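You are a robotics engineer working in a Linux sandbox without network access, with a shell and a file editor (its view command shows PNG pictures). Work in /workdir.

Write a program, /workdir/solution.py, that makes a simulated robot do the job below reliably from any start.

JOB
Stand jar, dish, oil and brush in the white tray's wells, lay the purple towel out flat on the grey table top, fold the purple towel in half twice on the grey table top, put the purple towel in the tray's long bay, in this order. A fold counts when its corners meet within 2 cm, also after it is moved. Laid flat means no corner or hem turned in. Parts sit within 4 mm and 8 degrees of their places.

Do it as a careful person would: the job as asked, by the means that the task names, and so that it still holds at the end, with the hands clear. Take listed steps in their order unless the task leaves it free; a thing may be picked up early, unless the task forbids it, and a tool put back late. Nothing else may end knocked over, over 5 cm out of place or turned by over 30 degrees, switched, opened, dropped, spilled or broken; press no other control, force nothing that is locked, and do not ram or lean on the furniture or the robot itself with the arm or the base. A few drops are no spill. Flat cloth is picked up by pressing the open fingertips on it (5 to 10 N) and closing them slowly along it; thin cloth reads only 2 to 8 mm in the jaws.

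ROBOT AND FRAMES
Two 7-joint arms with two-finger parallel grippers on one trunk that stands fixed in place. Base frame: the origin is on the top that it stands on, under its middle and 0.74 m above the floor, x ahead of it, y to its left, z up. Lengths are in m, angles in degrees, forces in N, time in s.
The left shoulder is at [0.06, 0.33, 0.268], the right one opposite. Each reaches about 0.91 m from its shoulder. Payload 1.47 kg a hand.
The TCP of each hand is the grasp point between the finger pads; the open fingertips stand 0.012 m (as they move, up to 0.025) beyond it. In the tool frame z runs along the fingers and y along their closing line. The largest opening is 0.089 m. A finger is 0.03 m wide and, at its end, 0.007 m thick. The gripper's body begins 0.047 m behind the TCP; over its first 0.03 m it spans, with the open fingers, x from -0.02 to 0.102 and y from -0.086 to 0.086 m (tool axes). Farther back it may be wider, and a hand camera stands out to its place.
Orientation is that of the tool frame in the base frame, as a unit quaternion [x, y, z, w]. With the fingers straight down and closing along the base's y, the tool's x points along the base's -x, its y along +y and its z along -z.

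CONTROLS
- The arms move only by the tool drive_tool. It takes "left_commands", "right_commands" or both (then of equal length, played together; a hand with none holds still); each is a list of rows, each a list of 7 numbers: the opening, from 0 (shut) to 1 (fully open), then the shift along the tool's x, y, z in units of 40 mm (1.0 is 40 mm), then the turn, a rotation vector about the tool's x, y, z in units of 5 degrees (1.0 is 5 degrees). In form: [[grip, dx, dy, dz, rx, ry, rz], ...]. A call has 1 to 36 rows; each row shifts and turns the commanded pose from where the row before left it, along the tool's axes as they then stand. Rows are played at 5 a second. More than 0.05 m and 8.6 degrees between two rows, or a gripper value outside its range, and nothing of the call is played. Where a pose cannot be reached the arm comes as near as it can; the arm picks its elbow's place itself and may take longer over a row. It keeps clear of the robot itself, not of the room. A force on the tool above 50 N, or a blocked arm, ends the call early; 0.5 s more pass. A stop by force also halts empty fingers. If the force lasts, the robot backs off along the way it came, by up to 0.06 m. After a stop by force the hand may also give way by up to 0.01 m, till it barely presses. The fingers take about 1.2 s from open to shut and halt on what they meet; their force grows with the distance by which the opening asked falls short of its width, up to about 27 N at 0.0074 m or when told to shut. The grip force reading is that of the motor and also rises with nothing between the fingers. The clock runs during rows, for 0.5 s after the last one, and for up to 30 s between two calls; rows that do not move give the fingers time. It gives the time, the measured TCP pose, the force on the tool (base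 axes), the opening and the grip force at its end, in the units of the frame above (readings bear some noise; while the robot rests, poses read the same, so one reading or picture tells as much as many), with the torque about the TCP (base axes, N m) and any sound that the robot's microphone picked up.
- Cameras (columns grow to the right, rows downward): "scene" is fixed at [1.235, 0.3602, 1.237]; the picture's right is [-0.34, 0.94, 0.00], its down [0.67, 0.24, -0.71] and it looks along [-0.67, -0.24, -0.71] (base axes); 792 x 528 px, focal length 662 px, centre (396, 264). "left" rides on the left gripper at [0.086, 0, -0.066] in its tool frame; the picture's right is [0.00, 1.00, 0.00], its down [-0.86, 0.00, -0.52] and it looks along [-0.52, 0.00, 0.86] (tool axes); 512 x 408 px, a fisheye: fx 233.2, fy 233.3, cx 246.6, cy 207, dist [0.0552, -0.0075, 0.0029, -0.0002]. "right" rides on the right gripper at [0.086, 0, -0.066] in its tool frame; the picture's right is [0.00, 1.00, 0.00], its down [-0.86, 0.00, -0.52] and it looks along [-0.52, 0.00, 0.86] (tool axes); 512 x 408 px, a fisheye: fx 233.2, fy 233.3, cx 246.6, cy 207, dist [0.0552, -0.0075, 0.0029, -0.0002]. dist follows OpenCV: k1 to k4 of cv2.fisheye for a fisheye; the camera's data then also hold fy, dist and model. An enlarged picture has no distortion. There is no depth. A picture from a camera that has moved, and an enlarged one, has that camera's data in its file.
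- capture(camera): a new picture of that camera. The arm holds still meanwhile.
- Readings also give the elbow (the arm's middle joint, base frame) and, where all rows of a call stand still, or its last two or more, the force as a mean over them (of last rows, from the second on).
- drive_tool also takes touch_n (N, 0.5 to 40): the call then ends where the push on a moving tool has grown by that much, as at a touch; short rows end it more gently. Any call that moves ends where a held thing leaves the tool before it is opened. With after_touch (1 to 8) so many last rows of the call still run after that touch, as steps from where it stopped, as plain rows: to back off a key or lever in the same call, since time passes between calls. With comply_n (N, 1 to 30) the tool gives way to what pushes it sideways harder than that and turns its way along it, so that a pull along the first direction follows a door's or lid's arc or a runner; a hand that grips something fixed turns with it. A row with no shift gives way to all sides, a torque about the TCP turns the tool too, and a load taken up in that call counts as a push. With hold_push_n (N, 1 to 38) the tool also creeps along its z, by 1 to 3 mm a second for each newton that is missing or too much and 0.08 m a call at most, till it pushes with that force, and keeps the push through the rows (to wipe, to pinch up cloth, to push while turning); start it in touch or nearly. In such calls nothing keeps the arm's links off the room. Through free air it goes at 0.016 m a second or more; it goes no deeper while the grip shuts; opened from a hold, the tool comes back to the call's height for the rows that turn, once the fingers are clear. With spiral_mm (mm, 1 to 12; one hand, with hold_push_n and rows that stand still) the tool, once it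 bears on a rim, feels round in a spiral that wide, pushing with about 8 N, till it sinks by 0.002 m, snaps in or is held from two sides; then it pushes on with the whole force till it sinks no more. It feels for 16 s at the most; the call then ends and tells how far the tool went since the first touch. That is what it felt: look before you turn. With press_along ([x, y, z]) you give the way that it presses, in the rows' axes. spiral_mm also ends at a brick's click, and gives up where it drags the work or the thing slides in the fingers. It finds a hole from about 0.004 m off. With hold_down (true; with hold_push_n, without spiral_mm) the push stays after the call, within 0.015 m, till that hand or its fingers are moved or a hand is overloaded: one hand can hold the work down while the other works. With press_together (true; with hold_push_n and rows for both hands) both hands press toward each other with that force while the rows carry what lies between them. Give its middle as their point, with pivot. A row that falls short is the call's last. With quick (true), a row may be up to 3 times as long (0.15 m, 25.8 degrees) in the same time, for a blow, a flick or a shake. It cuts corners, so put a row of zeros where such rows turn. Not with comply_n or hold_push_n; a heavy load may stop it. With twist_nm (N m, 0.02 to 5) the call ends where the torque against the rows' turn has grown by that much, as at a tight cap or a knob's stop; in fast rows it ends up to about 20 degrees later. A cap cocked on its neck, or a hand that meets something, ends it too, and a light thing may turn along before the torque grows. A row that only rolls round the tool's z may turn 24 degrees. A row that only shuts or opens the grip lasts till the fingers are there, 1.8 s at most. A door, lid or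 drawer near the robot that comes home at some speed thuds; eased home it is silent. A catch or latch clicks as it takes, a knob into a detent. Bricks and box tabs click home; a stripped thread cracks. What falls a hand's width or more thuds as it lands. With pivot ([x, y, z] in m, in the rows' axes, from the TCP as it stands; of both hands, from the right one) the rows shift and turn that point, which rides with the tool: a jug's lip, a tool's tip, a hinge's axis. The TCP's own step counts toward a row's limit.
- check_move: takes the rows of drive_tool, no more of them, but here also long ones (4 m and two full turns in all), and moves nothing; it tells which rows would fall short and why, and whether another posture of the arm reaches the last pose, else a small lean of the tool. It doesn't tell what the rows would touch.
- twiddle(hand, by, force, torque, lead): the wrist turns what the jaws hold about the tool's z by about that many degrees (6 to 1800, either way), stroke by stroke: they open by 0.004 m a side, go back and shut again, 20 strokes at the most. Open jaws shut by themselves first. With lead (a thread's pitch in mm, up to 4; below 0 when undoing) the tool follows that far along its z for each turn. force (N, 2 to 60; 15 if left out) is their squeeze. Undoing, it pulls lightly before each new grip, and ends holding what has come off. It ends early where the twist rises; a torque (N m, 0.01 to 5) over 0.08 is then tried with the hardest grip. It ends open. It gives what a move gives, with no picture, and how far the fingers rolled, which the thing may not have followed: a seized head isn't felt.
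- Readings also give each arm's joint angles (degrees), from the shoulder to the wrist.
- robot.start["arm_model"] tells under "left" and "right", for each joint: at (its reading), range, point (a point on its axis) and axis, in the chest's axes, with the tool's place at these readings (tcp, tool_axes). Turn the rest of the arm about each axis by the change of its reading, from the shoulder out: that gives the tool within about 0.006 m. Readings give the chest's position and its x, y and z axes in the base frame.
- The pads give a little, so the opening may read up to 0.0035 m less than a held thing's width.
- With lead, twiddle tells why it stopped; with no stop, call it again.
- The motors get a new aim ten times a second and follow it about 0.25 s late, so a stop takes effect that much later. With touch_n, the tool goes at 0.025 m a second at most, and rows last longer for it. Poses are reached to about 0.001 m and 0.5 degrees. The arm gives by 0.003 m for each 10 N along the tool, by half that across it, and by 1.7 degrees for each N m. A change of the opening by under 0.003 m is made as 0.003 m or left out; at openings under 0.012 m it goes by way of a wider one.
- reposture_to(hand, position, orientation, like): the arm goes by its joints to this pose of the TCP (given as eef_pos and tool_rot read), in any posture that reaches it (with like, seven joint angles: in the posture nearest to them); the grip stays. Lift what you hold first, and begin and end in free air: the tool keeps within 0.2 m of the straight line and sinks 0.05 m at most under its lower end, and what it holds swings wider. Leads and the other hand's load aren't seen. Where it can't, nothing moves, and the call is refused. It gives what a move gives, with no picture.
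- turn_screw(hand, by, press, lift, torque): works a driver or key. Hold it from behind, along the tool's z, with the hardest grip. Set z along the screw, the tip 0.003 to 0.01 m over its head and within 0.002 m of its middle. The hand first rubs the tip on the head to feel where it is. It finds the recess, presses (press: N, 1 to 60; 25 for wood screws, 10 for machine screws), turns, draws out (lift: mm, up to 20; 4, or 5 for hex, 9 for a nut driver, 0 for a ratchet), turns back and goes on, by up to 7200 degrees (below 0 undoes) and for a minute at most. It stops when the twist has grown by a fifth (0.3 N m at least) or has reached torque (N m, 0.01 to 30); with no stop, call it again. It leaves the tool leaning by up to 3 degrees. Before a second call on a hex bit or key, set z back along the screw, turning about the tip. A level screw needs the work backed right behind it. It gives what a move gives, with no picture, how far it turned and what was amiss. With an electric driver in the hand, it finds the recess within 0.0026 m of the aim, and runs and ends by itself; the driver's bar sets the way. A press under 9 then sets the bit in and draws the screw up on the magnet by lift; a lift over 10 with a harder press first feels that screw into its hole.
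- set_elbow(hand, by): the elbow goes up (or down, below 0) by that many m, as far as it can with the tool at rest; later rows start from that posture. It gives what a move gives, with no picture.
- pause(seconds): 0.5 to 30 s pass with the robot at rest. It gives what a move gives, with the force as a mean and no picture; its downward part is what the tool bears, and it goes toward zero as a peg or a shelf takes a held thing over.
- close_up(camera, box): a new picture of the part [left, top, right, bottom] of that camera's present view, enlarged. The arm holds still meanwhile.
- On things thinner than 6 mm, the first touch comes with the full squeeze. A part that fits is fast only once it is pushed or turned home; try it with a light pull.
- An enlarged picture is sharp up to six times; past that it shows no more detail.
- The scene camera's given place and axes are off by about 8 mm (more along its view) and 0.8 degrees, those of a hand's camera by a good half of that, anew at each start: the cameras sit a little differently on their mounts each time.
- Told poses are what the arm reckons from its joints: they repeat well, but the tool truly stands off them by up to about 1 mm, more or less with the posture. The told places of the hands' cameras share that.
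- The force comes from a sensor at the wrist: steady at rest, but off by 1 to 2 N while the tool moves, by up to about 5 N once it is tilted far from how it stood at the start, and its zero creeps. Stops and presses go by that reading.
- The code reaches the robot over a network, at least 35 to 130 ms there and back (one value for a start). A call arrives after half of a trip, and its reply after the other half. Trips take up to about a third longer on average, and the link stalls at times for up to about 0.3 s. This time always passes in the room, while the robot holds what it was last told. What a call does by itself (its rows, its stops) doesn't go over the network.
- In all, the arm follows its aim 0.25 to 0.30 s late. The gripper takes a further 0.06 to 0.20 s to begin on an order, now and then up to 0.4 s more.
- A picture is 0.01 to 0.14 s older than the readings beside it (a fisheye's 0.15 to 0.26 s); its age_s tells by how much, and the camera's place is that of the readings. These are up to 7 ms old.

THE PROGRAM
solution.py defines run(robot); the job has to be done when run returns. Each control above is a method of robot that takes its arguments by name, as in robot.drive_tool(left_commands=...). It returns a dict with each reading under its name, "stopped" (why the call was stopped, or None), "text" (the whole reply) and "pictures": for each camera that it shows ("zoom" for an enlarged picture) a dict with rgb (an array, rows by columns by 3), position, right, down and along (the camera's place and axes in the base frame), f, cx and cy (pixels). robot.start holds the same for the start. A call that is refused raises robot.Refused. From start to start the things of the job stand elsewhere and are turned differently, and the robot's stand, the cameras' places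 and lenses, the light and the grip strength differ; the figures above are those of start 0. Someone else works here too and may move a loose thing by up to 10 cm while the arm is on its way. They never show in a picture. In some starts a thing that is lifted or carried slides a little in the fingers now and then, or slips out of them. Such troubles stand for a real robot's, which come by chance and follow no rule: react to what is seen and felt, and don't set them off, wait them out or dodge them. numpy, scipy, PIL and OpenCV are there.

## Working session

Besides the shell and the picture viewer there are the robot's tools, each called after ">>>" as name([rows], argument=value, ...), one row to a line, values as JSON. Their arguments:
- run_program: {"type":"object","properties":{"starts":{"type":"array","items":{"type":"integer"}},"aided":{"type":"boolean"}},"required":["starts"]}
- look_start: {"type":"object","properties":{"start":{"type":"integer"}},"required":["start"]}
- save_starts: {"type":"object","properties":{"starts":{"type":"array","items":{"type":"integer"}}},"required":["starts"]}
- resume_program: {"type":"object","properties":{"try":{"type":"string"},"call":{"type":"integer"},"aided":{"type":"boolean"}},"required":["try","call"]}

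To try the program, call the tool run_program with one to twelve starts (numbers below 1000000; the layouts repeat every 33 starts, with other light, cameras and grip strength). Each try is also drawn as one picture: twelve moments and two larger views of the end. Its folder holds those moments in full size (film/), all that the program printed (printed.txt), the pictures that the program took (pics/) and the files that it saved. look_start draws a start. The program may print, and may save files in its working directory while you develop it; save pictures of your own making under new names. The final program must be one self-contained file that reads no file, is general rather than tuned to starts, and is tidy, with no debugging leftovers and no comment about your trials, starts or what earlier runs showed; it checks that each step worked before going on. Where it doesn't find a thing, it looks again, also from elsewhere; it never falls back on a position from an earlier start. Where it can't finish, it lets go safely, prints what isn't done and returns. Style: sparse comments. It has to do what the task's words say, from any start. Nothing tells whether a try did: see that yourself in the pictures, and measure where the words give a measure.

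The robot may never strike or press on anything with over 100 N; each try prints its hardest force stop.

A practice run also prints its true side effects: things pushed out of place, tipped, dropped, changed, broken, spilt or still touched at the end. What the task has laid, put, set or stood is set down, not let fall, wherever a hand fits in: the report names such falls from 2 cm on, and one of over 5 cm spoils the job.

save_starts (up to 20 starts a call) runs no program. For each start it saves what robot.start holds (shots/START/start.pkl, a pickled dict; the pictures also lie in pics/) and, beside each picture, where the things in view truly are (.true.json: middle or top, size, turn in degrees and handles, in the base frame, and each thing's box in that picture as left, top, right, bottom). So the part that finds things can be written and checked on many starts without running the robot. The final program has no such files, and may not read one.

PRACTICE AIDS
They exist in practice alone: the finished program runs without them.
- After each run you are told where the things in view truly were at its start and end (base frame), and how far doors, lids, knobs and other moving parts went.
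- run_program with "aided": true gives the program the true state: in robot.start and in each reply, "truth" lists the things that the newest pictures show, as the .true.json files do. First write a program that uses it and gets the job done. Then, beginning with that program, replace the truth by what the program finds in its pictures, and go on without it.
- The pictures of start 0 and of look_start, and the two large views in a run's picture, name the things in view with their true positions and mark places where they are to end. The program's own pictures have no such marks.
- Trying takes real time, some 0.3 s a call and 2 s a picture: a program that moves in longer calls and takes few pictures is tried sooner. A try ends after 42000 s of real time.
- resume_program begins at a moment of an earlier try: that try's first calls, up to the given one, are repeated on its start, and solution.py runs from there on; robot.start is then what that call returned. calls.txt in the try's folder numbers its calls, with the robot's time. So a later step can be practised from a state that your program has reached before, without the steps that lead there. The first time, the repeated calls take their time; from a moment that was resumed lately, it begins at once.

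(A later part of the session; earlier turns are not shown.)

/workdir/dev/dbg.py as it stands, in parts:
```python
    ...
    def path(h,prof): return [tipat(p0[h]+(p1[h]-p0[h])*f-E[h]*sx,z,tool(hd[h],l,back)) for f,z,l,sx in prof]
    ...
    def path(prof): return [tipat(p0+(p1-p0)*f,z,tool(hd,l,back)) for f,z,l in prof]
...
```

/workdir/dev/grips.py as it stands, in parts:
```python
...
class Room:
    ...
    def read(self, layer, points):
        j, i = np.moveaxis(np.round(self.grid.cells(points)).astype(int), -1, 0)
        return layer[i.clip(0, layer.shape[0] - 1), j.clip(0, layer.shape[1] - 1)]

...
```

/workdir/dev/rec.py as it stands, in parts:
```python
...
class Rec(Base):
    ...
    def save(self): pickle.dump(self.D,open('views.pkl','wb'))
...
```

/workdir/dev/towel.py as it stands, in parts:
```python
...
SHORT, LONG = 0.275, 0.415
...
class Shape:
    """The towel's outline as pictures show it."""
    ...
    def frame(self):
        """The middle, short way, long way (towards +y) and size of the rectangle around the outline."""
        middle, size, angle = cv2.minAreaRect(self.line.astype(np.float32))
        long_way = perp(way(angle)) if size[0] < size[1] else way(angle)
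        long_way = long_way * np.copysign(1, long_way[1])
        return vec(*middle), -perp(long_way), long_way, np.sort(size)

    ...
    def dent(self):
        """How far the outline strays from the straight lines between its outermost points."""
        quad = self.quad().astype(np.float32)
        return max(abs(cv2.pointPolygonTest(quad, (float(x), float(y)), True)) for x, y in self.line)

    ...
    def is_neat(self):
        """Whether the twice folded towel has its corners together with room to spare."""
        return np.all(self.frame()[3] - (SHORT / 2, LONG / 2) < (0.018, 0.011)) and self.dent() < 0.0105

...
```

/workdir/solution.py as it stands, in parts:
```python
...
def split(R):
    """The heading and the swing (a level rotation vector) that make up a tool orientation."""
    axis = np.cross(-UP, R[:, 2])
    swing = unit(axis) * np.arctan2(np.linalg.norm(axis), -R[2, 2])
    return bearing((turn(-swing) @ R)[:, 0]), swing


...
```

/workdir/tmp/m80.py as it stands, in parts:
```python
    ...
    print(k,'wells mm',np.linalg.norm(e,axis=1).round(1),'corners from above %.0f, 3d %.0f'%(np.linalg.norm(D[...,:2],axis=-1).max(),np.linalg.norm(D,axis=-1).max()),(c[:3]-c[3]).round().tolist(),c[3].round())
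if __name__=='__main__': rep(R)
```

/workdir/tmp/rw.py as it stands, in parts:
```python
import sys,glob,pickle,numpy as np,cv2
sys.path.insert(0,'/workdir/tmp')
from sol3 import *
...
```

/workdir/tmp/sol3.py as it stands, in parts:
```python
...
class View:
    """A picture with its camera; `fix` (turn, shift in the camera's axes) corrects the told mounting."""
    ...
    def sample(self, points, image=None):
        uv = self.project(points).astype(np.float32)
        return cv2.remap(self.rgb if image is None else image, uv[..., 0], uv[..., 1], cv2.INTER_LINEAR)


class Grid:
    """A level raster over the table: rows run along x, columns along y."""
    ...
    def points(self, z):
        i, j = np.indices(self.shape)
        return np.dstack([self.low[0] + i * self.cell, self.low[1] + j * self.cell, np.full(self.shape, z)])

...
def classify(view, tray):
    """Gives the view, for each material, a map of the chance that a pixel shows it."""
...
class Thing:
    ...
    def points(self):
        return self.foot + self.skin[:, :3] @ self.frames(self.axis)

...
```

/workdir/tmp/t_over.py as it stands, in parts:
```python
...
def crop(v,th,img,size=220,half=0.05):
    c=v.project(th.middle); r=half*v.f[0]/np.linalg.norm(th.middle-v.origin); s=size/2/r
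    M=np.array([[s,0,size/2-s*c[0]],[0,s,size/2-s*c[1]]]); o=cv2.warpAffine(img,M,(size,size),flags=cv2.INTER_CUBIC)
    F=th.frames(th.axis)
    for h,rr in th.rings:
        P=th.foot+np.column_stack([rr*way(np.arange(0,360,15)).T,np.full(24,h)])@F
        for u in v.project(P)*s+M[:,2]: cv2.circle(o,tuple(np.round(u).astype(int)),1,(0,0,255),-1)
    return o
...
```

```bash
cd /workdir && sed -n 60,200p dev/grips.py; python3 - <<'E'
import ast,re,collections
s=open('/workdir/solution.py').read(); t=ast.parse(s)
cnt=collections.Counter(re.findall(r'[A-Za-z_]\w*',s))
names=[n.name for n in ast.walk(t) if isinstance(n,(ast.FunctionDef,ast.ClassDef))]+[n.id for n in ast.walk(t) if isinstance(n,ast.Name) and isinstance(n.ctx,ast.Store)]+[n.attr for n in ast.walk(t) if isinstance(n,ast.Attribute) and isinstance(n.ctx,ast.Store)]
print('unused',{n for n in names if cnt[n]<2})
for f in ast.walk(t):
    if isinstance(f,ast.FunctionDef):
        st={n.id for n in ast.walk(f) if isinstance(n,ast.Name) and isinstance(n.ctx,ast.Store)}|{a.arg for a in f.args.args}
        ld={n.id for n in ast.walk(f) if isinstance(n,ast.Name) and isinstance(n.ctx,ast.Load)}
        if st-ld-{'_','self'}: print(f.name,st-ld-{'_','self'})
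print(len(s.split('\n')),max(map(len,s.split('\n'))),re.findall(r'open\(|print\(|pickle|truth|imwrite|sleep',s))
E
```

```text
    def above_floor(self, points):
        return (points[..., 2] - self.read(self.floor, points)).min(-1)

    def gaps(self, points, but=None):
        """How far these points stay from anything rigid, and from the towel."""
        rigid = [np.linalg.norm(points[..., :2] - s, axis=-1) - np.where(points[..., 2] < 0.02, 0.065, 0.052)
                 for s in SHOULDER.values()]
        rigid += [t.distance(points) for t in self.things.values() if t.foot is not None and t is not but]
        inside = self.read(self.off_cloth, points)
        soft = np.maximum(inside, points[..., 2] - np.clip(0.015 - inside, 0.015, 0.055))
        return np.min(rigid, axis=(0, -1)), soft.min(-1)


def filled_hull(mask):
    labels, n = ndimage.label(ndimage.binary_closing(mask, iterations=8))
    if n == 0:
        return mask
    part = np.argwhere(mask & (labels == 1 + np.argmax(np.bincount(labels.ravel())[1:])))
    box = cv2.boxPoints(cv2.minAreaRect(part[:, ::-1].astype(np.float32)))
    return cv2.fillConvexPoly(np.zeros(mask.shape, np.uint8), np.round(box).astype(np.int32), 1) > 0


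class Grip:
    """A hand's pose on a thing, with the thing's foot and axis in the tool's frame once it is held."""

    def __init__(self, hand, thing, p, R, opening, over_foot=0.0, score=0.0):
        self.hand, self.thing, self.p, self.R, self.opening = hand, thing, p, R, opening
        self.over_foot, self.score = over_foot, score
        self.axis = unit((thing.axis @ R) * vec(1, 0, 1))
        self.foot = ((thing.middle - p) @ R) * vec(1, 0, 1) - self.axis * thing.height / 2

    def resembles(self, p, R):
        return np.linalg.norm(p - self.p) < 0.03 and Rotation.from_matrix(self.R.T @ R).magnitude() < 0.5

    def pose_for(self, foot, axis, heading):
        """The tool's pose that brings the thing to a place; the axis lies in the heading's upright plane."""
        now = np.arctan2(axis[:2] @ way(heading), axis[2])
        lean = np.degrees(np.arctan2(self.axis[0], -self.axis[2]) - now)
        R = tool(heading, wrap(lean), heading)
        return foot - R @ self.foot, R


def plan_grip(room, hand, thing, near=None):
    """The best grip, if asked close to an earlier one; those count more that let the thing be stood up."""
    low, high, width = GRIP_BANDS[thing.name]
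    band = thing.foot + np.linspace(low, high, 16)[:, None] * thing.axis
    shifts = np.array([(u, 0, v) for u in np.arange(-0.015, 0.016, 0.003) for v in np.arange(-0.034, 0.016, 0.002)])
    shut = np.vstack([HAND_BODY, finger_points(width)])
    first = bearing(thing.axis) if not thing.stands else radial(hand, thing.foot)
    found = []
    for heading in first + np.arange(0, 360, 10):
        for lean in (0, 8, -8, 15, -15, 22, -22, 29, -29, 35, -35, 42, -42, 50, 57, 64):
            R = tool(heading, lean, heading)
            skew = abs(R[:, 1] @ thing.axis)
            pitch = np.degrees(np.arccos(-R[:, 2] @ thing.axis))
            if near and Rotation.from_matrix(near.R.T @ R).magnitude() > 0.3:
                continue
            if skew > 0.37 or plain_posture(hand, band[8] - 0.012 * R[:, 2], R)[1] < -4:
                continue
            p = band.mean(0) + shifts @ R.T
            seen = (band - p[:, None]) @ R
            held = ((np.abs(seen[..., 0]) < 0.015) & (np.abs(seen[..., 2] - 0.003) < 0.021)).mean(1) * (high - low)
            above = (p - thing.foot) @ thing.axis + (shut @ (thing.axis @ R)).min()
            palm = ((thing.points() @ R[:, 2]).min() - p @ R[:, 2]) + 0.047
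            ok = (held > 0.009) & (p[:, 2] + (shut @ R[2]).min() > 0.002) & (palm > 0.005)
            worth = np.minimum(held, 0.024) * 600 - 150 * np.abs(seen[:, 8, 0]) + 18 * (above > 0.003)
            for k in np.flatnonzero(ok)[np.argsort(-worth[ok])]:
                if room.above_floor(p[k] + shut @ R.T) > 0.0015:
                    found.append((worth[k] - 12 * skew - (pitch / 40) ** 2 - abs(lean) / 30, p[k], R, above[k], skew))
                    break
    best = None
    for worth, p, R, above, skew in sorted(found, key=lambda f: -f[0]):
        if best and worth < best.score:
            break
        spare = min(plain_posture(hand, p + UP * z, R)[1] for z in (0, HOVER))
        for play in (0.022, 0.012) if spare > 2 else ():
            opening = min(2 * thing.radius + play + skew * thing.height / 2, FULL_OPEN)
            hull = p + np.vstack([HAND_BODY, finger_points(opening)]) @ R.T
            rigid, soft = room.gaps(hull, thing)
            score = worth - 100 * (0.022 - play) - max(0.014 - rigid, 0) * 900 - max(0.006 - soft, 0) * 500
            score -= max(10 - spare, 0) * 0.8 + 6 * sum(g.resembles(p, R) for g in thing.tried)
            if rigid > 0.002 and room.above_floor(hull) > -0.005 and (not best or score > best.score):
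                best = Grip(hand, thing, p, R, opening, above, score)
    return best


def plan_nudge(room, hand, thing):
    """Where shut fingers begin and end a short push that brings a thing away from what hems it in."""
    body, rest = thing.points(), thing.lowest(thing.foot, thing.axis)
    halo = np.vstack([body[::5] + at(way(a) * 0.014, 0) for a in range(0, 360, 45)])
    options = []
    for heading, flip in ((h, f) for h in range(0, 360, 15) for f in (90, -90)):
        out, R = at(way(heading), 0), tool(heading + flip)
        hull = np.vstack([HAND_BODY, finger_points(0)]) @ R.T
        a = at(thing.middle + out * (((body - thing.middle) @ out).min() - 0.011), 0)
        a[2] = max(0.003 - room.above_floor(np.vstack([a + hull, a + hull + out * NUDGE])), rest + 0.031)
        bite = body[:, 2].max() - a[2] + tip_reach(0)
        free = min(room.gaps(a + hull, thing)[0], *room.gaps(halo + out * NUDGE, thing), 0.01)
        walled = np.maximum(room.read(room.floor, halo + out * NUDGE) - rest, 0).mean()
        if bite > 0.002 and room.gaps(a + hull, thing)[0] > 0.002 and all(in_reach(hand, a + UP * z, R) for z in (0, HOVER)):
            inward = unit(vec(0.4, 0.1) - thing.middle[:2]) @ out[:2]
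            options.append((free - 10 * walled + 0.002 * inward - 0.005 * abs(out @ thing.axis), a, a + out * NUDGE, R))
    if not options:
        raise Failed(f"there is no room for the fingers around the {thing.name}")
    return max(options, key=lambda o: o[0])[1:]


def plan_place(room, grip, upright):
    """A free spot in the middle of the table, to stand the held thing on or to lay it down the handy way round."""
    hand, thing = grip.hand, grip.thing
    hull = np.vstack([HAND_BODY, finger_points(grip.opening)])
    options = []
    for spot in (vec(x, y) for x in np.arange(0.24, 0.53, 0.04) for y in np.arange(-0.18, 0.11, 0.04)):
        around = np.array([at(spot + r * way(a), 0.005) for a in range(0, 360, 30) for r in (0, 0.03, 0.055)])
        free = min(*room.gaps(around, thing), 0.04)
        if free < 0.005 or room.above_floor(around) < 0.004 or not in_reach("left", at(spot, 0.15), tool(0)):
            continue
        for heading in radial(hand, spot) + np.arange(-160, 161, 20):
            axis = UP if upright else unit(at(way(heading) * np.sign(grip.axis[0]), 0))
            askew = 0 if upright else abs(wrap(bearing(axis) - radial(hand, spot)))
            foot = at(spot, 0) if upright else at(spot, thing.radius) - axis * thing.height / 2
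            p, R = grip.pose_for(foot, axis, heading)
            spare = min(plain_posture(hand, p + UP * z, R)[1] for z in (0, HOVER))
            score = 400 * free + min(spare, 15) / 3 - 12 * np.linalg.norm(spot - (0.42, -0.04)) - askew / 12
            score -= abs(wrap(heading - split(grip.R)[0])) / 90
            if spare > 3:
                options.append((score, p, R, foot, axis))
    best = (-np.inf, None)
    for score, p, R, foot, axis in sorted(options, key=lambda o: -o[0])[:150]:
        score -= 900 * max(0.02 - min(room.gaps(p + hull @ R.T, thing)), -room.above_floor(p + hull @ R.T), 0)
        if score > best[0] and best_arc(hand, (grip.p, grip.R), (p, R))[1] > 0:
            best = (score, (p, R, foot, axis))
    if best[1] is None:
        raise Failed(f"there is no free spot for the {thing.name}")
    return best[1]
unused set()
1871 133 ['print(', 'print(']
```

>>> run_program(starts=[2024,2025,2026,2027,2028,2029,2030,2031,2032,2034,2037,2040])

```text
start 2024: the program ran to its end; ended at 1203 s after 653 calls; force stops 0; side effects: none; picture: runs/081_start2024/film.png
truly, at the start (base frame, m): manicure tray middle [0.339, 0.3, 0.009], turned -110.0 degrees; hand cream jar middle [0.287, -0.246, 0.025], turned -173.0 degrees; dappen dish middle [0.237, -0.384, 0.021], turned -84.0 degrees; cuticle oil bottle middle [0.174, -0.322, 0.013], turned 94.0 degrees; dust brush middle [0.267, -0.531, 0.012], turned 13.0 degrees; purple towel middle [0.468, -0.441, 0.022], its own corners [[0.39, -0.364, 0.027], [0.596, -0.411, 0.004], [0.463, -0.554, 0.003], [0.468, -0.365, 0.007]], 27% lying open; grey table top top [0.225, -0.05, 0.0], turned 90.0 degrees; tray's long bay top [0.305, 0.312, 0.004], turned -110.0 degrees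; care board middle [0.272, -0.368, 0.003], turned 91.0 degrees
truly, at the end (base frame, m): manicure tray middle [0.339, 0.303, 0.009], turned -110.0 degrees; hand cream jar middle [0.487, 0.319, 0.023], turned 121.0 degrees; dappen dish middle [0.468, 0.267, 0.019], turned -169.0 degrees; cuticle oil bottle middle [0.452, 0.226, 0.042], turned -124.0 degrees; dust brush middle [0.439, 0.186, 0.042], turned -38.0 degrees; purple towel middle [0.302, 0.316, 0.016], its own corners [[0.225, 0.405, 0.022], [0.211, 0.396, 0.019], [0.22, 0.4, 0.013], [0.222, 0.401, 0.007]], 27% lying open; grey table top top [0.225, -0.05, 0.0], turned 90.0 degrees; tray's long bay top [0.305, 0.316, 0.004], turned -110.0 degrees; care board middle [0.272, -0.368, 0.003], turned 91.0 degrees
Done.

start 2025: the program ran to its end; ended at 995 s after 548 calls; force stops 0; side effects: none; picture: runs/081_start2025/film.png
truly, at the start (base frame, m): manicure tray middle [0.436, 0.254, 0.009], turned -1.0 degrees; hand cream jar middle [0.244, -0.257, 0.025], turned 124.0 degrees; dappen dish middle [0.214, -0.489, 0.02], turned -167.0 degrees; cuticle oil bottle middle [0.3, -0.347, 0.044], turned 16.0 degrees; dust brush middle [0.308, -0.413, 0.038], turned -156.0 degrees; purple towel middle [0.466, -0.383, 0.022], its own corners [[0.399, -0.296, 0.027], [0.597, -0.37, 0.004], [0.446, -0.495, 0.003], [0.476, -0.308, 0.007]], 27% lying open; grey table top top [0.225, -0.05, 0.0], turned 90.0 degrees; tray's long bay top [0.436, 0.218, 0.004], turned -1.0 degrees; care board middle [0.261, -0.364, 0.003], turned 79.0 degrees
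truly, at the end (base frame, m): manicure tray middle [0.437, 0.255, 0.009], turned 0.0 degrees; hand cream jar middle [0.371, 0.388, 0.023], turned 122.0 degrees; dappen dish middle [0.427, 0.388, 0.019], turned -176.0 degrees; cuticle oil bottle middle [0.472, 0.388, 0.042], turned 5.0 degrees; dust brush middle [0.512, 0.389, 0.042], turned -157.0 degrees; purple towel middle [0.437, 0.215, 0.016], its own corners [[0.379, 0.115, 0.027], [0.379, 0.108, 0.021], [0.381, 0.109, 0.013], [0.378, 0.114, 0.007]], 28% lying open; grey table top top [0.225, -0.05, 0.0], turned 90.0 degrees; tray's long bay top [0.436, 0.219, 0.004], turned 0.0 degrees; care board middle [0.26, -0.364, 0.003], turned 79.0 degrees
Done.

start 2026: the program ran to its end; ended at 937 s after 527 calls; force stops 0; side effects: none; picture: runs/081_start2026/film.png
truly, at the start (base frame, m): manicure tray middle [0.408, 0.282, 0.009], turned 33.0 degrees; hand cream jar middle [0.282, -0.257, 0.025], turned 111.0 degrees; dappen dish middle [0.326, -0.374, 0.02], turned 94.0 degrees; cuticle oil bottle middle [0.181, -0.234, 0.013], turned 77.0 degrees; dust brush middle [0.318, -0.489, 0.044], turned -75.0 degrees; purple towel middle [0.463, -0.408, 0.022], its own corners [[0.364, -0.361, 0.027], [0.574, -0.336, 0.004], [0.497, -0.516, 0.003], [0.437, -0.336, 0.007]], 27% lying open; grey table top top [0.225, -0.05, 0.0], turned 90.0 degrees; tray's long bay top [0.428, 0.252, 0.004], turned 33.0 degrees; care board middle [0.275, -0.377, 0.003], turned 95.0 degrees
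truly, at the end (base frame, m): manicure tray middle [0.408, 0.284, 0.009], turned 32.0 degrees; hand cream jar middle [0.282, 0.363, 0.023], turned 152.0 degrees; dappen dish middle [0.331, 0.394, 0.019], turned 137.0 degrees; cuticle oil bottle middle [0.367, 0.416, 0.042], turned 38.0 degrees; dust brush middle [0.403, 0.439, 0.042], turned -47.0 degrees; purple towel middle [0.421, 0.259, 0.016], its own corners [[0.42, 0.144, 0.026], [0.424, 0.139, 0.021], [0.429, 0.139, 0.013], [0.426, 0.143, 0.007]], 27% lying open; grey table top top [0.225, -0.05, 0.0], turned 90.0 degrees; tray's long bay top [0.427, 0.253, 0.004], turned 32.0 degrees; care board middle [0.275, -0.377, 0.003], turned 95.0 degrees
Done.

start 2027: the program ran to its end; ended at 1039 s after 564 calls; force stops 0; side effects: none; picture: runs/081_start2027/film.png
truly, at the start (base frame, m): manicure tray middle [0.393, 0.223, 0.009], turned -100.0 degrees; hand cream jar middle [0.292, -0.235, 0.025], turned 140.0 degrees; dappen dish middle [0.24, -0.367, 0.021], turned 35.0 degrees; cuticle oil bottle middle [0.357, -0.312, 0.013], turned -75.0 degrees; dust brush middle [0.309, -0.501, 0.012], turned 8.0 degrees; purple towel middle [0.476, -0.396, 0.022], its own corners [[0.413, -0.305, 0.027], [0.607, -0.389, 0.004], [0.451, -0.506, 0.003], [0.489, -0.321, 0.007]], 27% lying open; grey table top top [0.225, -0.05, 0.0], turned 90.0 degrees; tray's long bay top [0.358, 0.23, 0.004], turned -100.0 degrees; care board middle [0.272, -0.342, 0.003], turned 102.0 degrees
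truly, at the end (base frame, m): manicure tray middle [0.393, 0.221, 0.009], turned -100.0 degrees; hand cream jar middle [0.536, 0.264, 0.023], turned 66.0 degrees; dappen dish middle [0.526, 0.209, 0.019], turned -51.0 degrees; cuticle oil bottle middle [0.518, 0.165, 0.042], turned -145.0 degrees; dust brush middle [0.512, 0.124, 0.042], turned -139.0 degrees; purple towel middle [0.355, 0.233, 0.016], its own corners [[0.278, 0.326, 0.022], [0.261, 0.319, 0.016], [0.275, 0.315, 0.012], [0.277, 0.312, 0.007]], 28% lying open; grey table top top [0.225, -0.05, 0.0], turned 90.0 degrees; tray's long bay top [0.358, 0.227, 0.004], turned -100.0 degrees; care board middle [0.272, -0.342, 0.003], turned 102.0 degrees
Done.

start 2028: the program ran to its end; ended at 946 s after 549 calls; force stops 0; side effects: none; picture: runs/081_start2028/film.png
truly, at the start (base frame, m): manicure tray middle [0.323, 0.262, 0.009], turned 1.0 degrees; hand cream jar middle [0.302, -0.238, 0.025], turned -2.0 degrees; dappen dish middle [0.233, -0.407, 0.019], turned -28.0 degrees; cuticle oil bottle middle [0.304, -0.319, 0.044], turned 120.0 degrees; dust brush middle [0.299, -0.478, 0.044], turned -168.0 degrees; purple towel middle [0.461, -0.337, 0.022], its own corners [[0.384, -0.26, 0.027], [0.589, -0.307, 0.004], [0.456, -0.45, 0.003], [0.461, -0.261, 0.007]], 27% lying open; grey table top top [0.225, -0.05, 0.0], turned 90.0 degrees; tray's long bay top [0.324, 0.226, 0.004], turned 1.0 degrees; care board middle [0.282, -0.358, 0.003], turned 100.0 degrees
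truly, at the end (base frame, m): manicure tray middle [0.324, 0.263, 0.009], turned 1.0 degrees; hand cream jar middle [0.259, 0.397, 0.023], turned 6.0 degrees; dappen dish middle [0.315, 0.398, 0.019], turned -21.0 degrees; cuticle oil bottle middle [0.36, 0.399, 0.042], turned 125.0 degrees; dust brush middle [0.4, 0.399, 0.042], turned -170.0 degrees; purple towel middle [0.323, 0.227, 0.016], its own corners [[0.263, 0.126, 0.028], [0.262, 0.125, 0.021], [0.261, 0.123, 0.013], [0.258, 0.132, 0.007]], 27% lying open; grey table top top [0.225, -0.05, 0.0], turned 90.0 degrees; tray's long bay top [0.324, 0.227, 0.004], turned 1.0 degrees; care board middle [0.282, -0.358, 0.003], turned 100.0 degrees
truly, parts that move: pink order box left front ear turns from 90 (shut) to 0 (open) degrees: -0 at the start, -0 to -0 on the way, -0 at the end; pink order box wall top turns from 90 (shut) to 0 (open) degrees: -0 at the start, -0 to -0 on the way, -0 at the end; pink order box front wall turns from 90 (shut) to 0 (open) degrees: -0 at the start, -0 to -0 on the way, -0 at the end; pink order box inner wall turns from 90 (shut) to 0 (open) degrees: -0 at the start, -0 to -0 on the way, -0 at the end; pink order box right front ear turns from 90 (shut) to 0 (open) degrees: -0 at the start, -0 to -0 on the way, -0 at the end
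Done.

start 2029: the program ran to its end; ended at 955 s after 548 calls; force stops 0; side effects: none; picture: runs/081_start2029/film.png
truly, at the start (base frame, m): manicure tray middle [0.358, 0.274, 0.009], turned -3.0 degrees; hand cream jar middle [0.298, -0.252, 0.025], turned 14.0 degrees; dappen dish middle [0.228, -0.389, 0.02], turned 1.0 degrees; cuticle oil bottle middle [0.245, -0.446, 0.044], turned -143.0 degrees; dust brush middle [0.224, -0.29, 0.044], turned 95.0 degrees; purple towel middle [0.458, -0.433, 0.022], its own corners [[0.394, -0.344, 0.027], [0.59, -0.423, 0.004], [0.436, -0.544, 0.003], [0.47, -0.358, 0.007]], 27% lying open; grey table top top [0.225, -0.05, 0.0], turned 90.0 degrees; tray's long bay top [0.355, 0.238, 0.004], turned -3.0 degrees
truly, at the end (base frame, m): manicure tray middle [0.357, 0.272, 0.009], turned -2.0 degrees; hand cream jar middle [0.297, 0.409, 0.023], turned 17.0 degrees; dappen dish middle [0.353, 0.407, 0.019], turned 6.0 degrees; cuticle oil bottle middle [0.399, 0.406, 0.042], turned -146.0 degrees; dust brush middle [0.439, 0.405, 0.042], turned 99.0 degrees; purple towel middle [0.354, 0.236, 0.016], its own corners [[0.286, 0.137, 0.028], [0.287, 0.134, 0.021], [0.291, 0.136, 0.013], [0.286, 0.145, 0.007]], 27% lying open; grey table top top [0.225, -0.05, 0.0], turned 90.0 degrees; tray's long bay top [0.355, 0.236, 0.004], turned -2.0 degrees; care board middle [0.276, -0.356, 0.003], turned 97.0 degrees
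Done.

start 2030: the program ran to its end; ended at 1038 s after 567 calls; force stops 0; side effects: none; picture: runs/081_start2030/film.png
truly, at the start (base frame, m): manicure tray middle [0.388, 0.267, 0.009], turned -119.0 degrees; hand cream jar middle [0.237, -0.25, 0.025], turned 165.0 degrees; dappen dish middle [0.213, -0.384, 0.02], turned -5.0 degrees; cuticle oil bottle middle [0.353, -0.345, 0.013], turned -89.0 degrees; dust brush middle [0.349, -0.274, 0.012], turned -91.0 degrees; purple towel middle [0.475, -0.387, 0.022], its own corners [[0.388, -0.32, 0.025], [0.597, -0.339, 0.004], [0.486, -0.499, 0.003], [0.466, -0.314, 0.006]], 27% lying open; grey table top top [0.225, -0.05, 0.0], turned 90.0 degrees; tray's long bay top [0.356, 0.285, 0.004], turned -119.0 degrees; care board middle [0.265, -0.37, 0.003], turned 90.0 degrees
truly, at the end (base frame, m): manicure tray middle [0.389, 0.267, 0.009], turned -118.0 degrees; hand cream jar middle [0.537, 0.262, 0.023], turned 51.0 degrees; dappen dish middle [0.511, 0.212, 0.019], turned -127.0 degrees; cuticle oil bottle middle [0.489, 0.173, 0.042], turned 47.0 degrees; dust brush middle [0.471, 0.136, 0.042], turned 92.0 degrees; purple towel middle [0.35, 0.285, 0.016], its own corners [[0.286, 0.383, 0.026], [0.277, 0.383, 0.021], [0.28, 0.383, 0.014], [0.286, 0.384, 0.007]], 27% lying open; grey table top top [0.225, -0.05, 0.0], turned 90.0 degrees; tray's long bay top [0.357, 0.284, 0.004], turned -118.0 degrees; care board middle [0.265, -0.37, 0.003], turned 90.0 degrees
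Done.

start 2031: the program ran to its end; ended at 1036 s after 557 calls; force stops 0; side effects: none; picture: runs/081_start2031/film.png
truly, at the start (base frame, m): manicure tray middle [0.355, 0.313, 0.009], turned 155.0 degrees; hand cream jar middle [0.307, -0.345, 0.025], turned -40.0 degrees; dappen dish middle [0.311, -0.461, 0.021], turned -88.0 degrees; cuticle oil bottle middle [0.179, -0.325, 0.013], turned 88.0 degrees; dust brush middle [0.167, -0.514, 0.013], turned -31.0 degrees; purple towel middle [0.474, -0.412, 0.022], its own corners [[0.418, -0.318, 0.027], [0.606, -0.413, 0.004], [0.443, -0.521, 0.003], [0.492, -0.338, 0.007]], 27% lying open; grey table top top [0.225, -0.05, 0.0], turned 90.0 degrees; tray's long bay top [0.37, 0.346, 0.004], turned 155.0 degrees
truly, at the end (base frame, m): manicure tray middle [0.356, 0.309, 0.009], turned 155.0 degrees; hand cream jar middle [0.358, 0.16, 0.023], turned 116.0 degrees; dappen dish middle [0.308, 0.185, 0.019], turned 59.0 degrees; cuticle oil bottle middle [0.267, 0.204, 0.042], turned -57.0 degrees; dust brush middle [0.231, 0.22, 0.042], turned 152.0 degrees; purple towel middle [0.372, 0.343, 0.016], its own corners [[0.472, 0.405, 0.028], [0.474, 0.409, 0.02], [0.47, 0.412, 0.013], [0.47, 0.404, 0.007]], 27% lying open; grey table top top [0.225, -0.05, 0.0], turned 90.0 degrees; tray's long bay top [0.371, 0.342, 0.004], turned 155.0 degrees; care board middle [0.275, -0.367, 0.003], turned 87.0 degrees
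truly, parts that move: pink order box inner wall turns from 90 (shut) to 0 (open) degrees: -0 at the start, -0 to -0 on the way, -0 at the end
Done.

start 2032: the program ran to its end; ended at 997 s after 557 calls; force stops 0; side effects: none; picture: runs/081_start2032/film.png
truly, at the start (base frame, m): manicure tray middle [0.383, 0.299, 0.009], turned -16.0 degrees; hand cream jar middle [0.317, -0.345, 0.024], turned 154.0 degrees; dappen dish middle [0.265, -0.41, 0.021], turned 90.0 degrees; cuticle oil bottle middle [0.166, -0.447, 0.013], turned 96.0 degrees; dust brush middle [0.349, -0.418, 0.012], turned -87.0 degrees; purple towel middle [0.484, -0.37, 0.022], its own corners [[0.399, -0.302, 0.027], [0.608, -0.325, 0.004], [0.493, -0.483, 0.003], [0.475, -0.295, 0.007]], 27% lying open; grey table top top [0.225, -0.05, 0.0], turned 90.0 degrees; tray's long bay top [0.373, 0.265, 0.004], turned -16.0 degrees; care board middle [0.265, -0.37, 0.003], turned 90.0 degrees
truly, at the end (base frame, m): manicure tray middle [0.382, 0.299, 0.009], turned -16.0 degrees; hand cream jar middle [0.356, 0.445, 0.023], turned 131.0 degrees; dappen dish middle [0.41, 0.43, 0.019], turned 65.0 degrees; cuticle oil bottle middle [0.453, 0.418, 0.042], turned 169.0 degrees; dust brush middle [0.493, 0.407, 0.042], turned 163.0 degrees; purple towel middle [0.368, 0.258, 0.016], its own corners [[0.282, 0.179, 0.028], [0.281, 0.173, 0.021], [0.283, 0.172, 0.013], [0.284, 0.179, 0.007]], 27% lying open; grey table top top [0.225, -0.05, 0.0], turned 90.0 degrees; tray's long bay top [0.372, 0.264, 0.004], turned -16.0 degrees; care board middle [0.265, -0.37, 0.003], turned 90.0 degrees
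Done.

start 2034: the program ran to its end; ended at 965 s after 533 calls; force stops 0; side effects: none; picture: runs/081_start2034/film.png
truly, at the start (base frame, m): manicure tray middle [0.347, 0.268, 0.009], turned -161.0 degrees; hand cream jar middle [0.224, -0.236, 0.023], turned -57.0 degrees; dappen dish middle [0.293, -0.353, 0.021], turned 108.0 degrees; cuticle oil bottle middle [0.233, -0.357, 0.044], turned -163.0 degrees; dust brush middle [0.231, -0.412, 0.044], turned -8.0 degrees; purple towel middle [0.465, -0.403, 0.022], its own corners [[0.414, -0.307, 0.027], [0.597, -0.412, 0.004], [0.428, -0.51, 0.003], [0.487, -0.33, 0.007]], 27% lying open; grey table top top [0.225, -0.05, 0.0], turned 90.0 degrees; tray's long bay top [0.335, 0.302, 0.004], turned -161.0 degrees; care board middle [0.267, -0.374, 0.003], turned 89.0 degrees
truly, at the end (base frame, m): manicure tray middle [0.346, 0.266, 0.009], turned -161.0 degrees; hand cream jar middle [0.451, 0.161, 0.023], turned 161.0 degrees; dappen dish middle [0.399, 0.143, 0.019], turned -40.0 degrees; cuticle oil bottle middle [0.356, 0.129, 0.042], turned 53.0 degrees; dust brush middle [0.317, 0.113, 0.042], turned -177.0 degrees; purple towel middle [0.33, 0.305, 0.016], its own corners [[0.353, 0.422, 0.024], [0.35, 0.425, 0.018], [0.347, 0.423, 0.012], [0.351, 0.418, 0.007]], 27% lying open; grey table top top [0.225, -0.05, 0.0], turned 90.0 degrees; tray's long bay top [0.335, 0.3, 0.004], turned -161.0 degrees; care board middle [0.267, -0.374, 0.003], turned 89.0 degrees
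Done.

start 2037: the program ran to its end; ended at 1103 s after 628 calls; force stops 0; side effects: none; picture: runs/081_start2037/film.png
truly, at the start (base frame, m): manicure tray middle [0.437, 0.32, 0.009], turned -153.0 degrees; hand cream jar middle [0.212, -0.28, 0.024], turned -122.0 degrees; dappen dish middle [0.282, -0.425, 0.021], turned -115.0 degrees; cuticle oil bottle middle [0.173, -0.387, 0.013], turned 91.0 degrees; dust brush middle [0.179, -0.439, 0.012], turned -102.0 degrees; purple towel middle [0.444, -0.346, 0.022], its own corners [[0.348, -0.293, 0.027], [0.559, -0.282, 0.004], [0.471, -0.456, 0.003], [0.422, -0.273, 0.007]], 27% lying open; grey table top top [0.225, -0.05, 0.0], turned 90.0 degrees; tray's long bay top [0.42, 0.352, 0.004], turned -153.0 degrees; care board middle [0.265, -0.37, 0.003], turned 90.0 degrees
truly, at the end (base frame, m): manicure tray middle [0.437, 0.318, 0.009], turned -154.0 degrees; hand cream jar middle [0.554, 0.227, 0.023], turned 116.0 degrees; dappen dish middle [0.504, 0.202, 0.019], turned 116.0 degrees; cuticle oil bottle middle [0.465, 0.182, 0.042], turned -117.0 degrees; dust brush middle [0.428, 0.164, 0.042], turned 10.0 degrees; purple towel middle [0.417, 0.36, 0.016], its own corners [[0.426, 0.473, 0.029], [0.422, 0.482, 0.02], [0.421, 0.479, 0.013], [0.424, 0.476, 0.007]], 27% lying open; grey table top top [0.225, -0.05, 0.0], turned 90.0 degrees; tray's long bay top [0.422, 0.35, 0.004], turned -154.0 degrees; care board middle [0.265, -0.37, 0.003], turned 90.0 degrees
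Done.

start 2040: the program ran to its end; ended at 2637 s after 1450 calls; force stops 0; side effects: none; picture: runs/081_start2040/film.png
truly, at the start (base frame, m): manicure tray middle [0.314, 0.195, 0.009], turned -82.0 degrees; hand cream jar middle [0.247, -0.271, 0.025], turned 167.0 degrees; dappen dish middle [0.221, -0.358, 0.019], turned 116.0 degrees; cuticle oil bottle middle [0.307, -0.391, 0.044], turned -162.0 degrees; dust brush middle [0.304, -0.503, 0.038], turned 114.0 degrees; purple towel middle [0.44, -0.302, 0.022], its own corners [[0.355, -0.234, 0.027], [0.565, -0.258, 0.004], [0.448, -0.415, 0.003], [0.432, -0.226, 0.007]], 27% lying open; grey table top top [0.225, -0.05, 0.0], turned 90.0 degrees; tray's long bay top [0.278, 0.19, 0.004], turned -82.0 degrees; care board middle [0.277, -0.352, 0.003], turned 81.0 degrees
truly, at the end (base frame, m): manicure tray middle [0.407, 0.421, 0.009], turned -90.0 degrees; hand cream jar middle [0.542, 0.486, 0.023], turned 85.0 degrees; dappen dish middle [0.542, 0.43, 0.019], turned 31.0 degrees; cuticle oil bottle middle [0.541, 0.387, 0.042], turned 105.0 degrees; dust brush middle [0.543, 0.346, 0.042], turned 15.0 degrees; purple towel middle [0.452, -0.071, 0.012], its own corners [[0.578, -0.263, 0.015], [0.517, -0.103, 0.021], [0.325, -0.003, 0.005], [0.411, 0.111, 0.006]], 35% lying open; grey table top top [0.225, -0.05, 0.0], turned 90.0 degrees; tray's long bay top [0.371, 0.421, 0.004], turned -90.0 degrees; care board middle [0.301, -0.329, 0.003], turned 77.0 degrees
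Not done: laying the towel flat and folding it, putting the towel in the bay, sliding the tray back and checking it, taking the hands away (the towel would not lie flat).
```

```bash
cd /workdir; cmp solution.py dev/final_v3.py && echo same; ls runs/081_start2040 runs/081_start2040/film; ls runs/081_start2040/pics | grep -c png; ls runs/081_start2040/pics | grep png | sort -n | sed 's/.png//; s/_left/L/; s/_right/R/; s/_zoom/z/' | awk -F'[LRz]' '$1>330' | tr '\n' ' ' | cut -c1-1500
```

```text
same
runs/081_start2040:
calls.txt
film
film.png
pics
printed.txt
solution.py

runs/081_start2040/film:
00_0s.png
01_58s.png
02_146s.png
03_244s.png
04_377s.png
05_579s.png
06_883s.png
07_1088s.png
08_1349s.png
09_1662s.png
10_2270s.png
11_2637s.png
212
331R 334z 337z 348R 351R 354z 357z 369R 372R 392R 395R 398z 401z 408z 411z 431R 434R 437z 440z 466R 470R 473z 476z 489L 492L 512R 515R 518z 521z 532L 535L 555R 558R 561R 564R 575R 578R 589R 592R 610R 613R 633R 636R 647R 650R 670R 673R 684R 687R 705R 708R 715R 718R 729R 732R 742R 745R 757L 760L 780R 783R 806R 809R 831R 834R 837z 840z 847z 850z 869R 872R 875z 878z 904R 907R 910z 913z 926L 931R 934R 937z 940z 953R 956R 959z 962z 972R 975R 978z 981z 993L 996L 1010R 1013R 1025L 1028L 1046R 1049R 1056R 1059R 1078R 1081R 1091R 1095R 1105R 1108R 1123R 1126R 1136R 1139R 1149R 1152R 1163R 1166R 1176R 1179R 1197R 1200R 1210R 1213R 1231R 1234R 1244R 1247R 1257R 1260R 1271L 1283L 1289R 1292R 1302R 1305R 1315R 1318R 1328R 1331R 1341R 1344R 1354R 1357R 1368R 1371R 1381R 1384R 1394R 1397R 1407R 1410R 1420R 1423R 1433R 1436R 1446R 1450R 1460R 1463R 1473R 1476R 1486R 1489R 1499R 1502R 1512R 1515R 
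```

```bash
cd /workdir && cat > tmp/seq.py <<'E'
import sys,glob,json,numpy as np,cv2
sys.path.insert(0,'/workdir/tmp')
from sol3 import *
from PIL import Image
def load(f):
    j=json.load(open(f[:-3]+'json')); j['rgb']=np.asarray(Image.open(f).convert('RGB')); return j
if __name__=='__main__':
    run,lo,hi=sys.argv[1],int(sys.argv[2]),int(sys.argv[3])
    fs=sorted((int(f.split('/')[-1].split('_')[0]),f) for f in glob.glob(f'/workdir/runs/{run}/pics/*.png') if 'zoom' not in f and 'scene' not in f)
    fs=[x for x in fs if lo<=x[0]<=hi]
    keep=[x for k,x in enumerate(fs) if k+1==len(fs) or fs[k+1][0]-x[0]>4]
    g=Grid((0.15,-0.6),(0.65,0.3),0.003); P=g.points(0.005); tiles=[]
    for n,f in keep:
        im=View(load(f)).sample(P)[::-1,::-1].copy()
        cv2.putText(im,'%d%s'%(n,f.split('_')[-1][0]),(3,14),0,0.5,(255,255,0),1); tiles.append(im)
    c=6
    tiles+=[0*tiles[0]]*(-len(tiles)%c)
    Image.fromarray(np.vstack([np.hstack(tiles[i:i+c]) for i in range(0,len(tiles),c)])).save('/workdir/tmp/seq.png')
E
python3 tmp/seq.py 081_start2040 320 1520
```

```text
(no output)
```

View /workdir/tmp/seq.png

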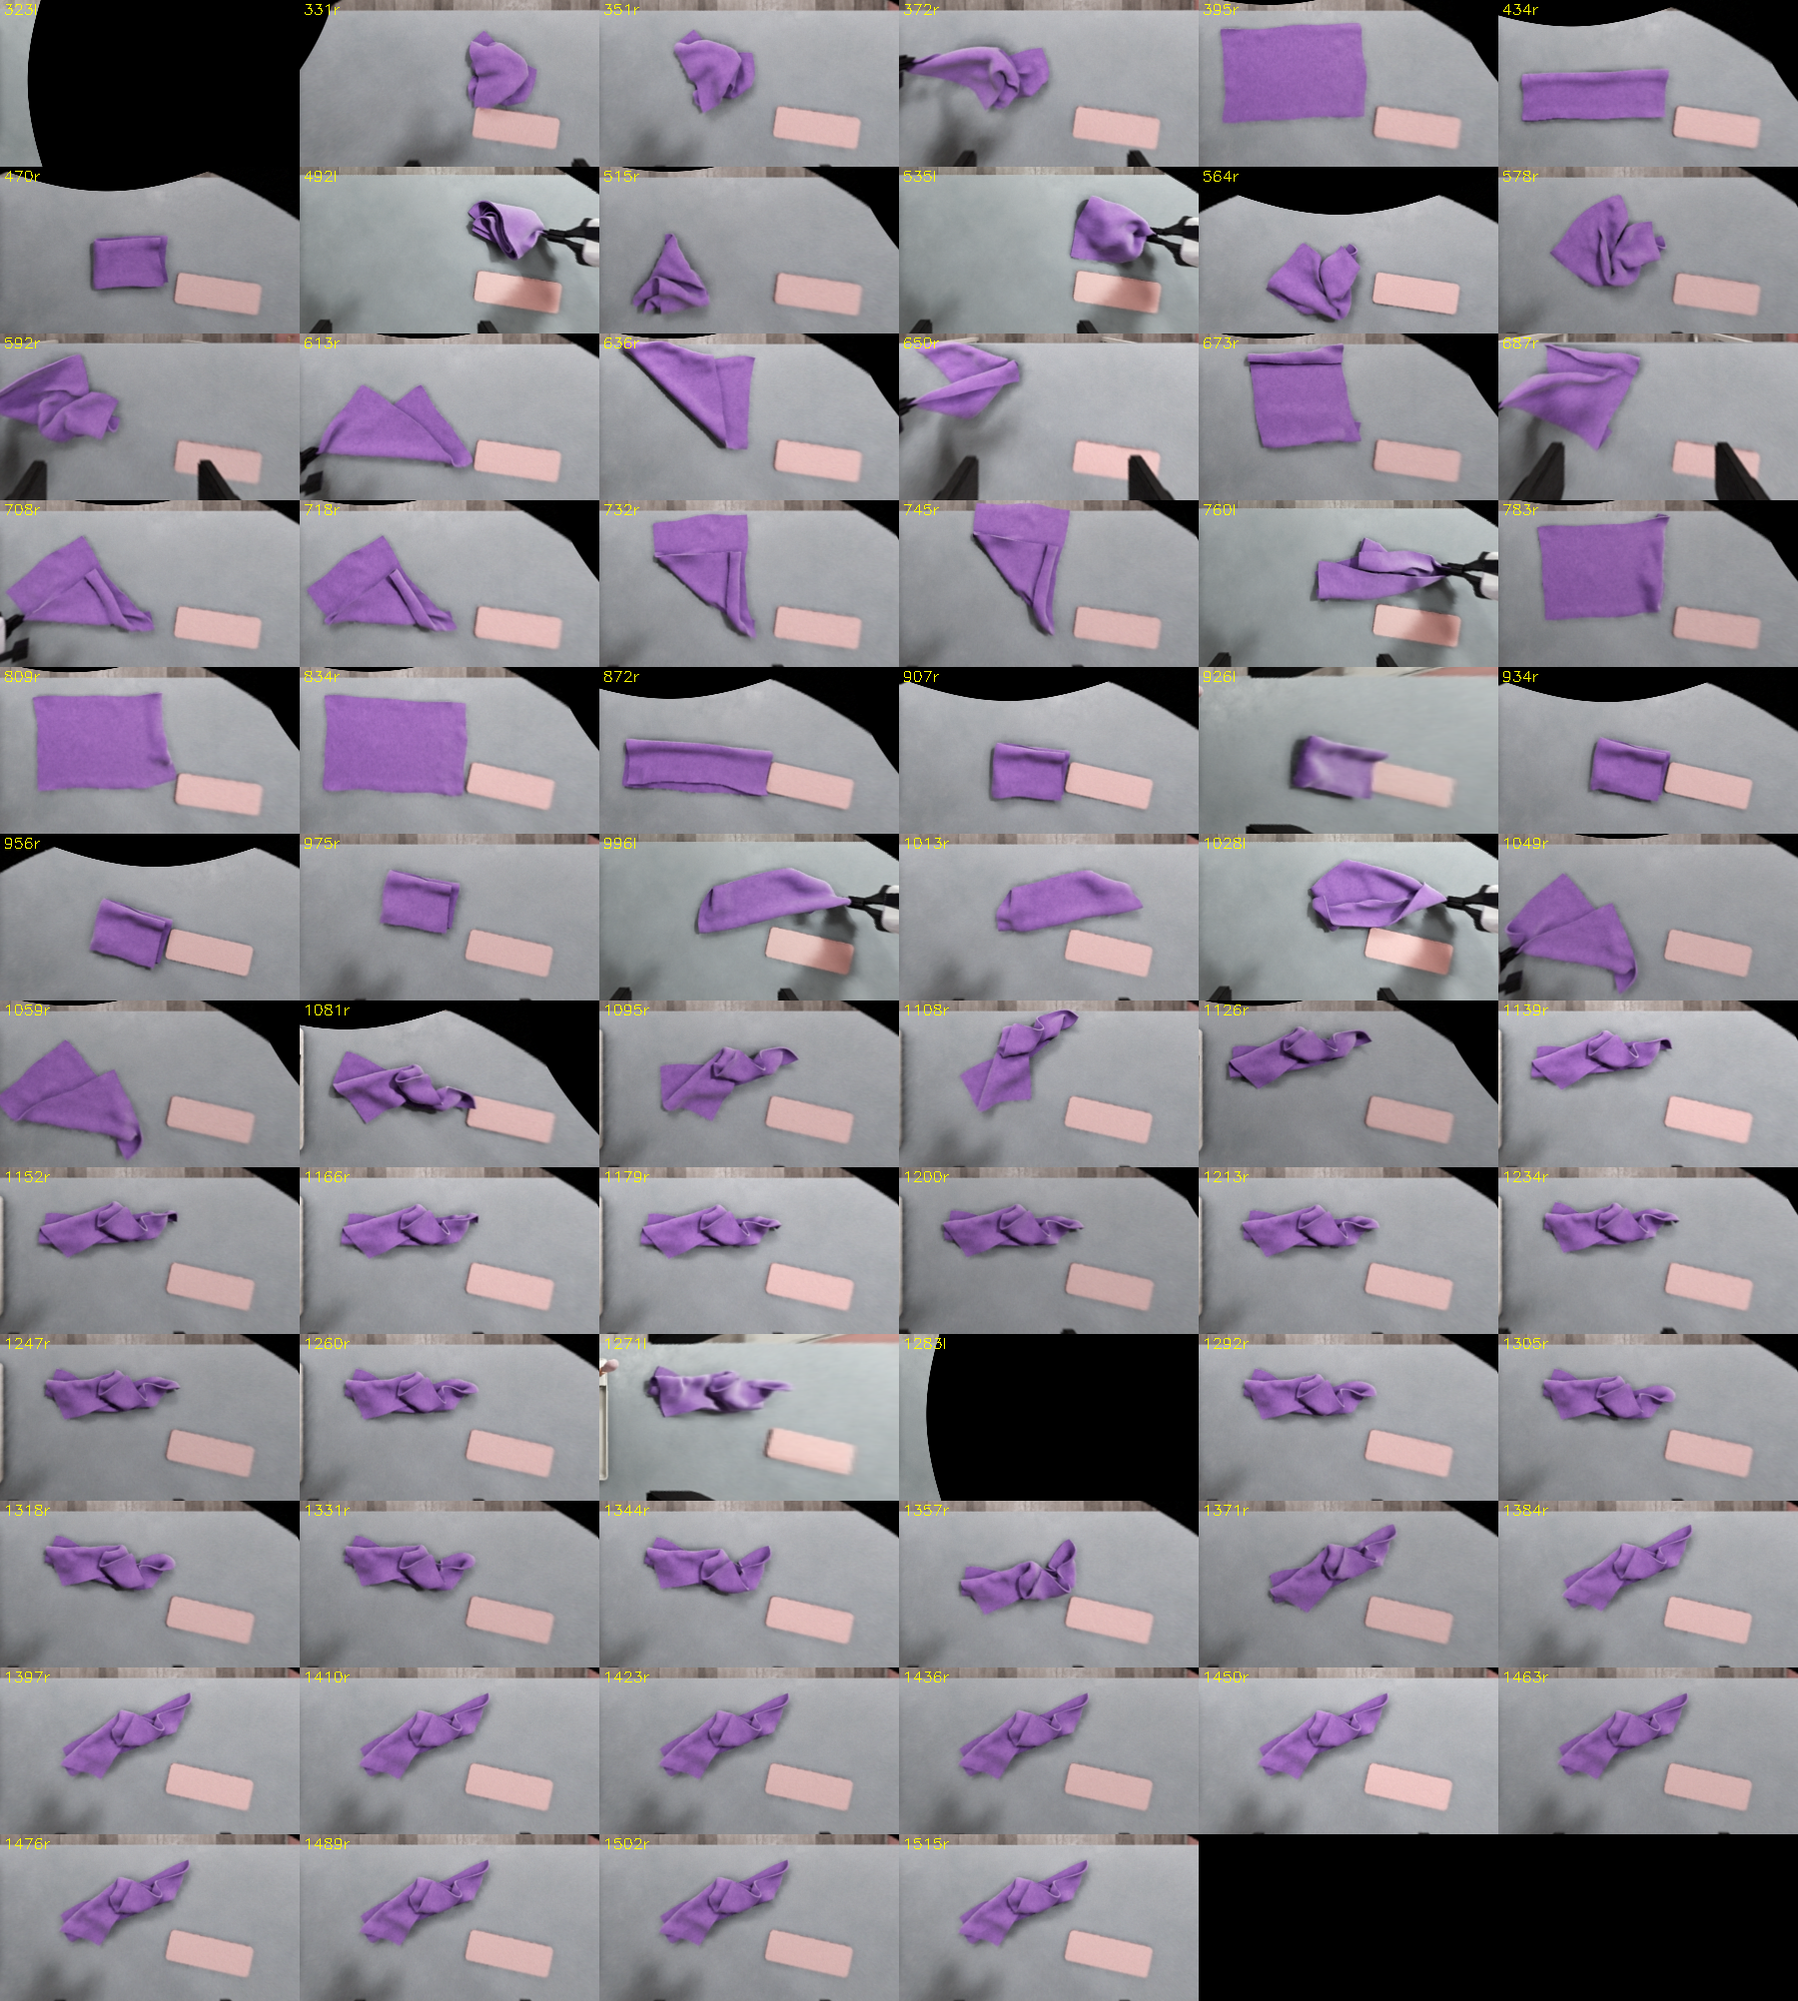

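```bash
cd /workdir && cat > tmp/n.py <<'E'
import sys; sys.path.insert(0,'/workdir/tmp')
from seq import *
rows=[]
for run in sorted(glob.glob('/workdir/runs/078_*')+glob.glob('/workdir/runs/08[01]_*')):
    fs=sorted((int(f.split('/')[-1].split('_')[0]),f) for f in glob.glob(run+'/pics/*zoom.png'))
    for (n,f),(m,g) in zip(fs,fs[1:]):
        if n<380 or m-n>4: continue
        a,b=load(f),load(g)
        if abs(a['position'][2]-0.316)>0.01 or abs(b['position'][2]-0.316)>0.01 or a['position'][1]>0.1 or abs(a['right'][0])>0.05: continue
        s=Shape([classify(View(p),None) for p in (a,b)],0.014)
        if 0.2<s.cover<0.32:
            print(run[-4:],n,((s.frame()[3]-(SHORT/2,LONG/2))*1000).round(),round(s.dent()*1000,1),s.is_neat(),end=' | '); break
W=Image.new('RGB',(1400,500))
for k,n in enumerate((473,476)): W.paste(Image.open(f'/workdir/runs/081_start2040/pics/{n}_zoom.png').crop((40,170,460,470)).resize((700,500)),(700*k,0))
W.save('/workdir/tmp/a.png')
E
python3 tmp/n.py
```

```text
2000 382 [54. 12.] 28.3 False | 2001 493 [8. 4.] 7.4 True | 2002 527 [10. -1.] 5.9 True | 2003 498 [15.  7.] 6.4 True | 2004 417 [57. 12.] 43.3 False | 2005 491 [10.  2.] 5.3 True | 2006 408 [54. 11.] 29.3 False | 2007 491 [9. 3.] 8.8 True | 2008 381 [64. 16.] 56.8 False | 2009 459 [46. 16.] 29.3 False | 2010 484 [10.  7.] 5.4 True | 2011 472 [10.  4.] 4.9 True | 2012 477 [10. -4.] 5.1 True | 2013 549 [ 8. -4.] 5.3 True | 2014 472 [12.  3.] 5.1 True | 2015 484 [12.  8.] 7.0 True | 2016 385 [63. 27.] 63.1 False | 2017 473 [5. 0.] 5.5 True | 2018 471 [ 4. -6.] 5.1 True | 2019 387 [75. 27.] 43.0 False | 2020 471 [19.  8.] 10.0 False | 2021 477 [14. 11.] 5.8 False | 2022 498 [9. 2.] 6.6 True | 2023 392 [55. 13.] 25.7 False | 2024 448 [48.  5.] 29.4 False | 2025 490 [ 1. -6.] 5.0 True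 | 2026 468 [11.  2.] 5.5 True | 2027 505 [12.  8.] 8.0 True | 2028 490 [10.  8.] 7.2 True | 2029 490 [13.  8.] 6.2 True | 2030 496 [9. 8.] 5.2 True | 2031 498 [13. 11.] 6.5 True | 2032 381 [62. 28.] 51.9 False | 2034 473 [14. 10.] 6.6 True | 2037 420 [58. 13.] 44.4 False | 2040 473 [15. 11.] 12.2 False | 
```

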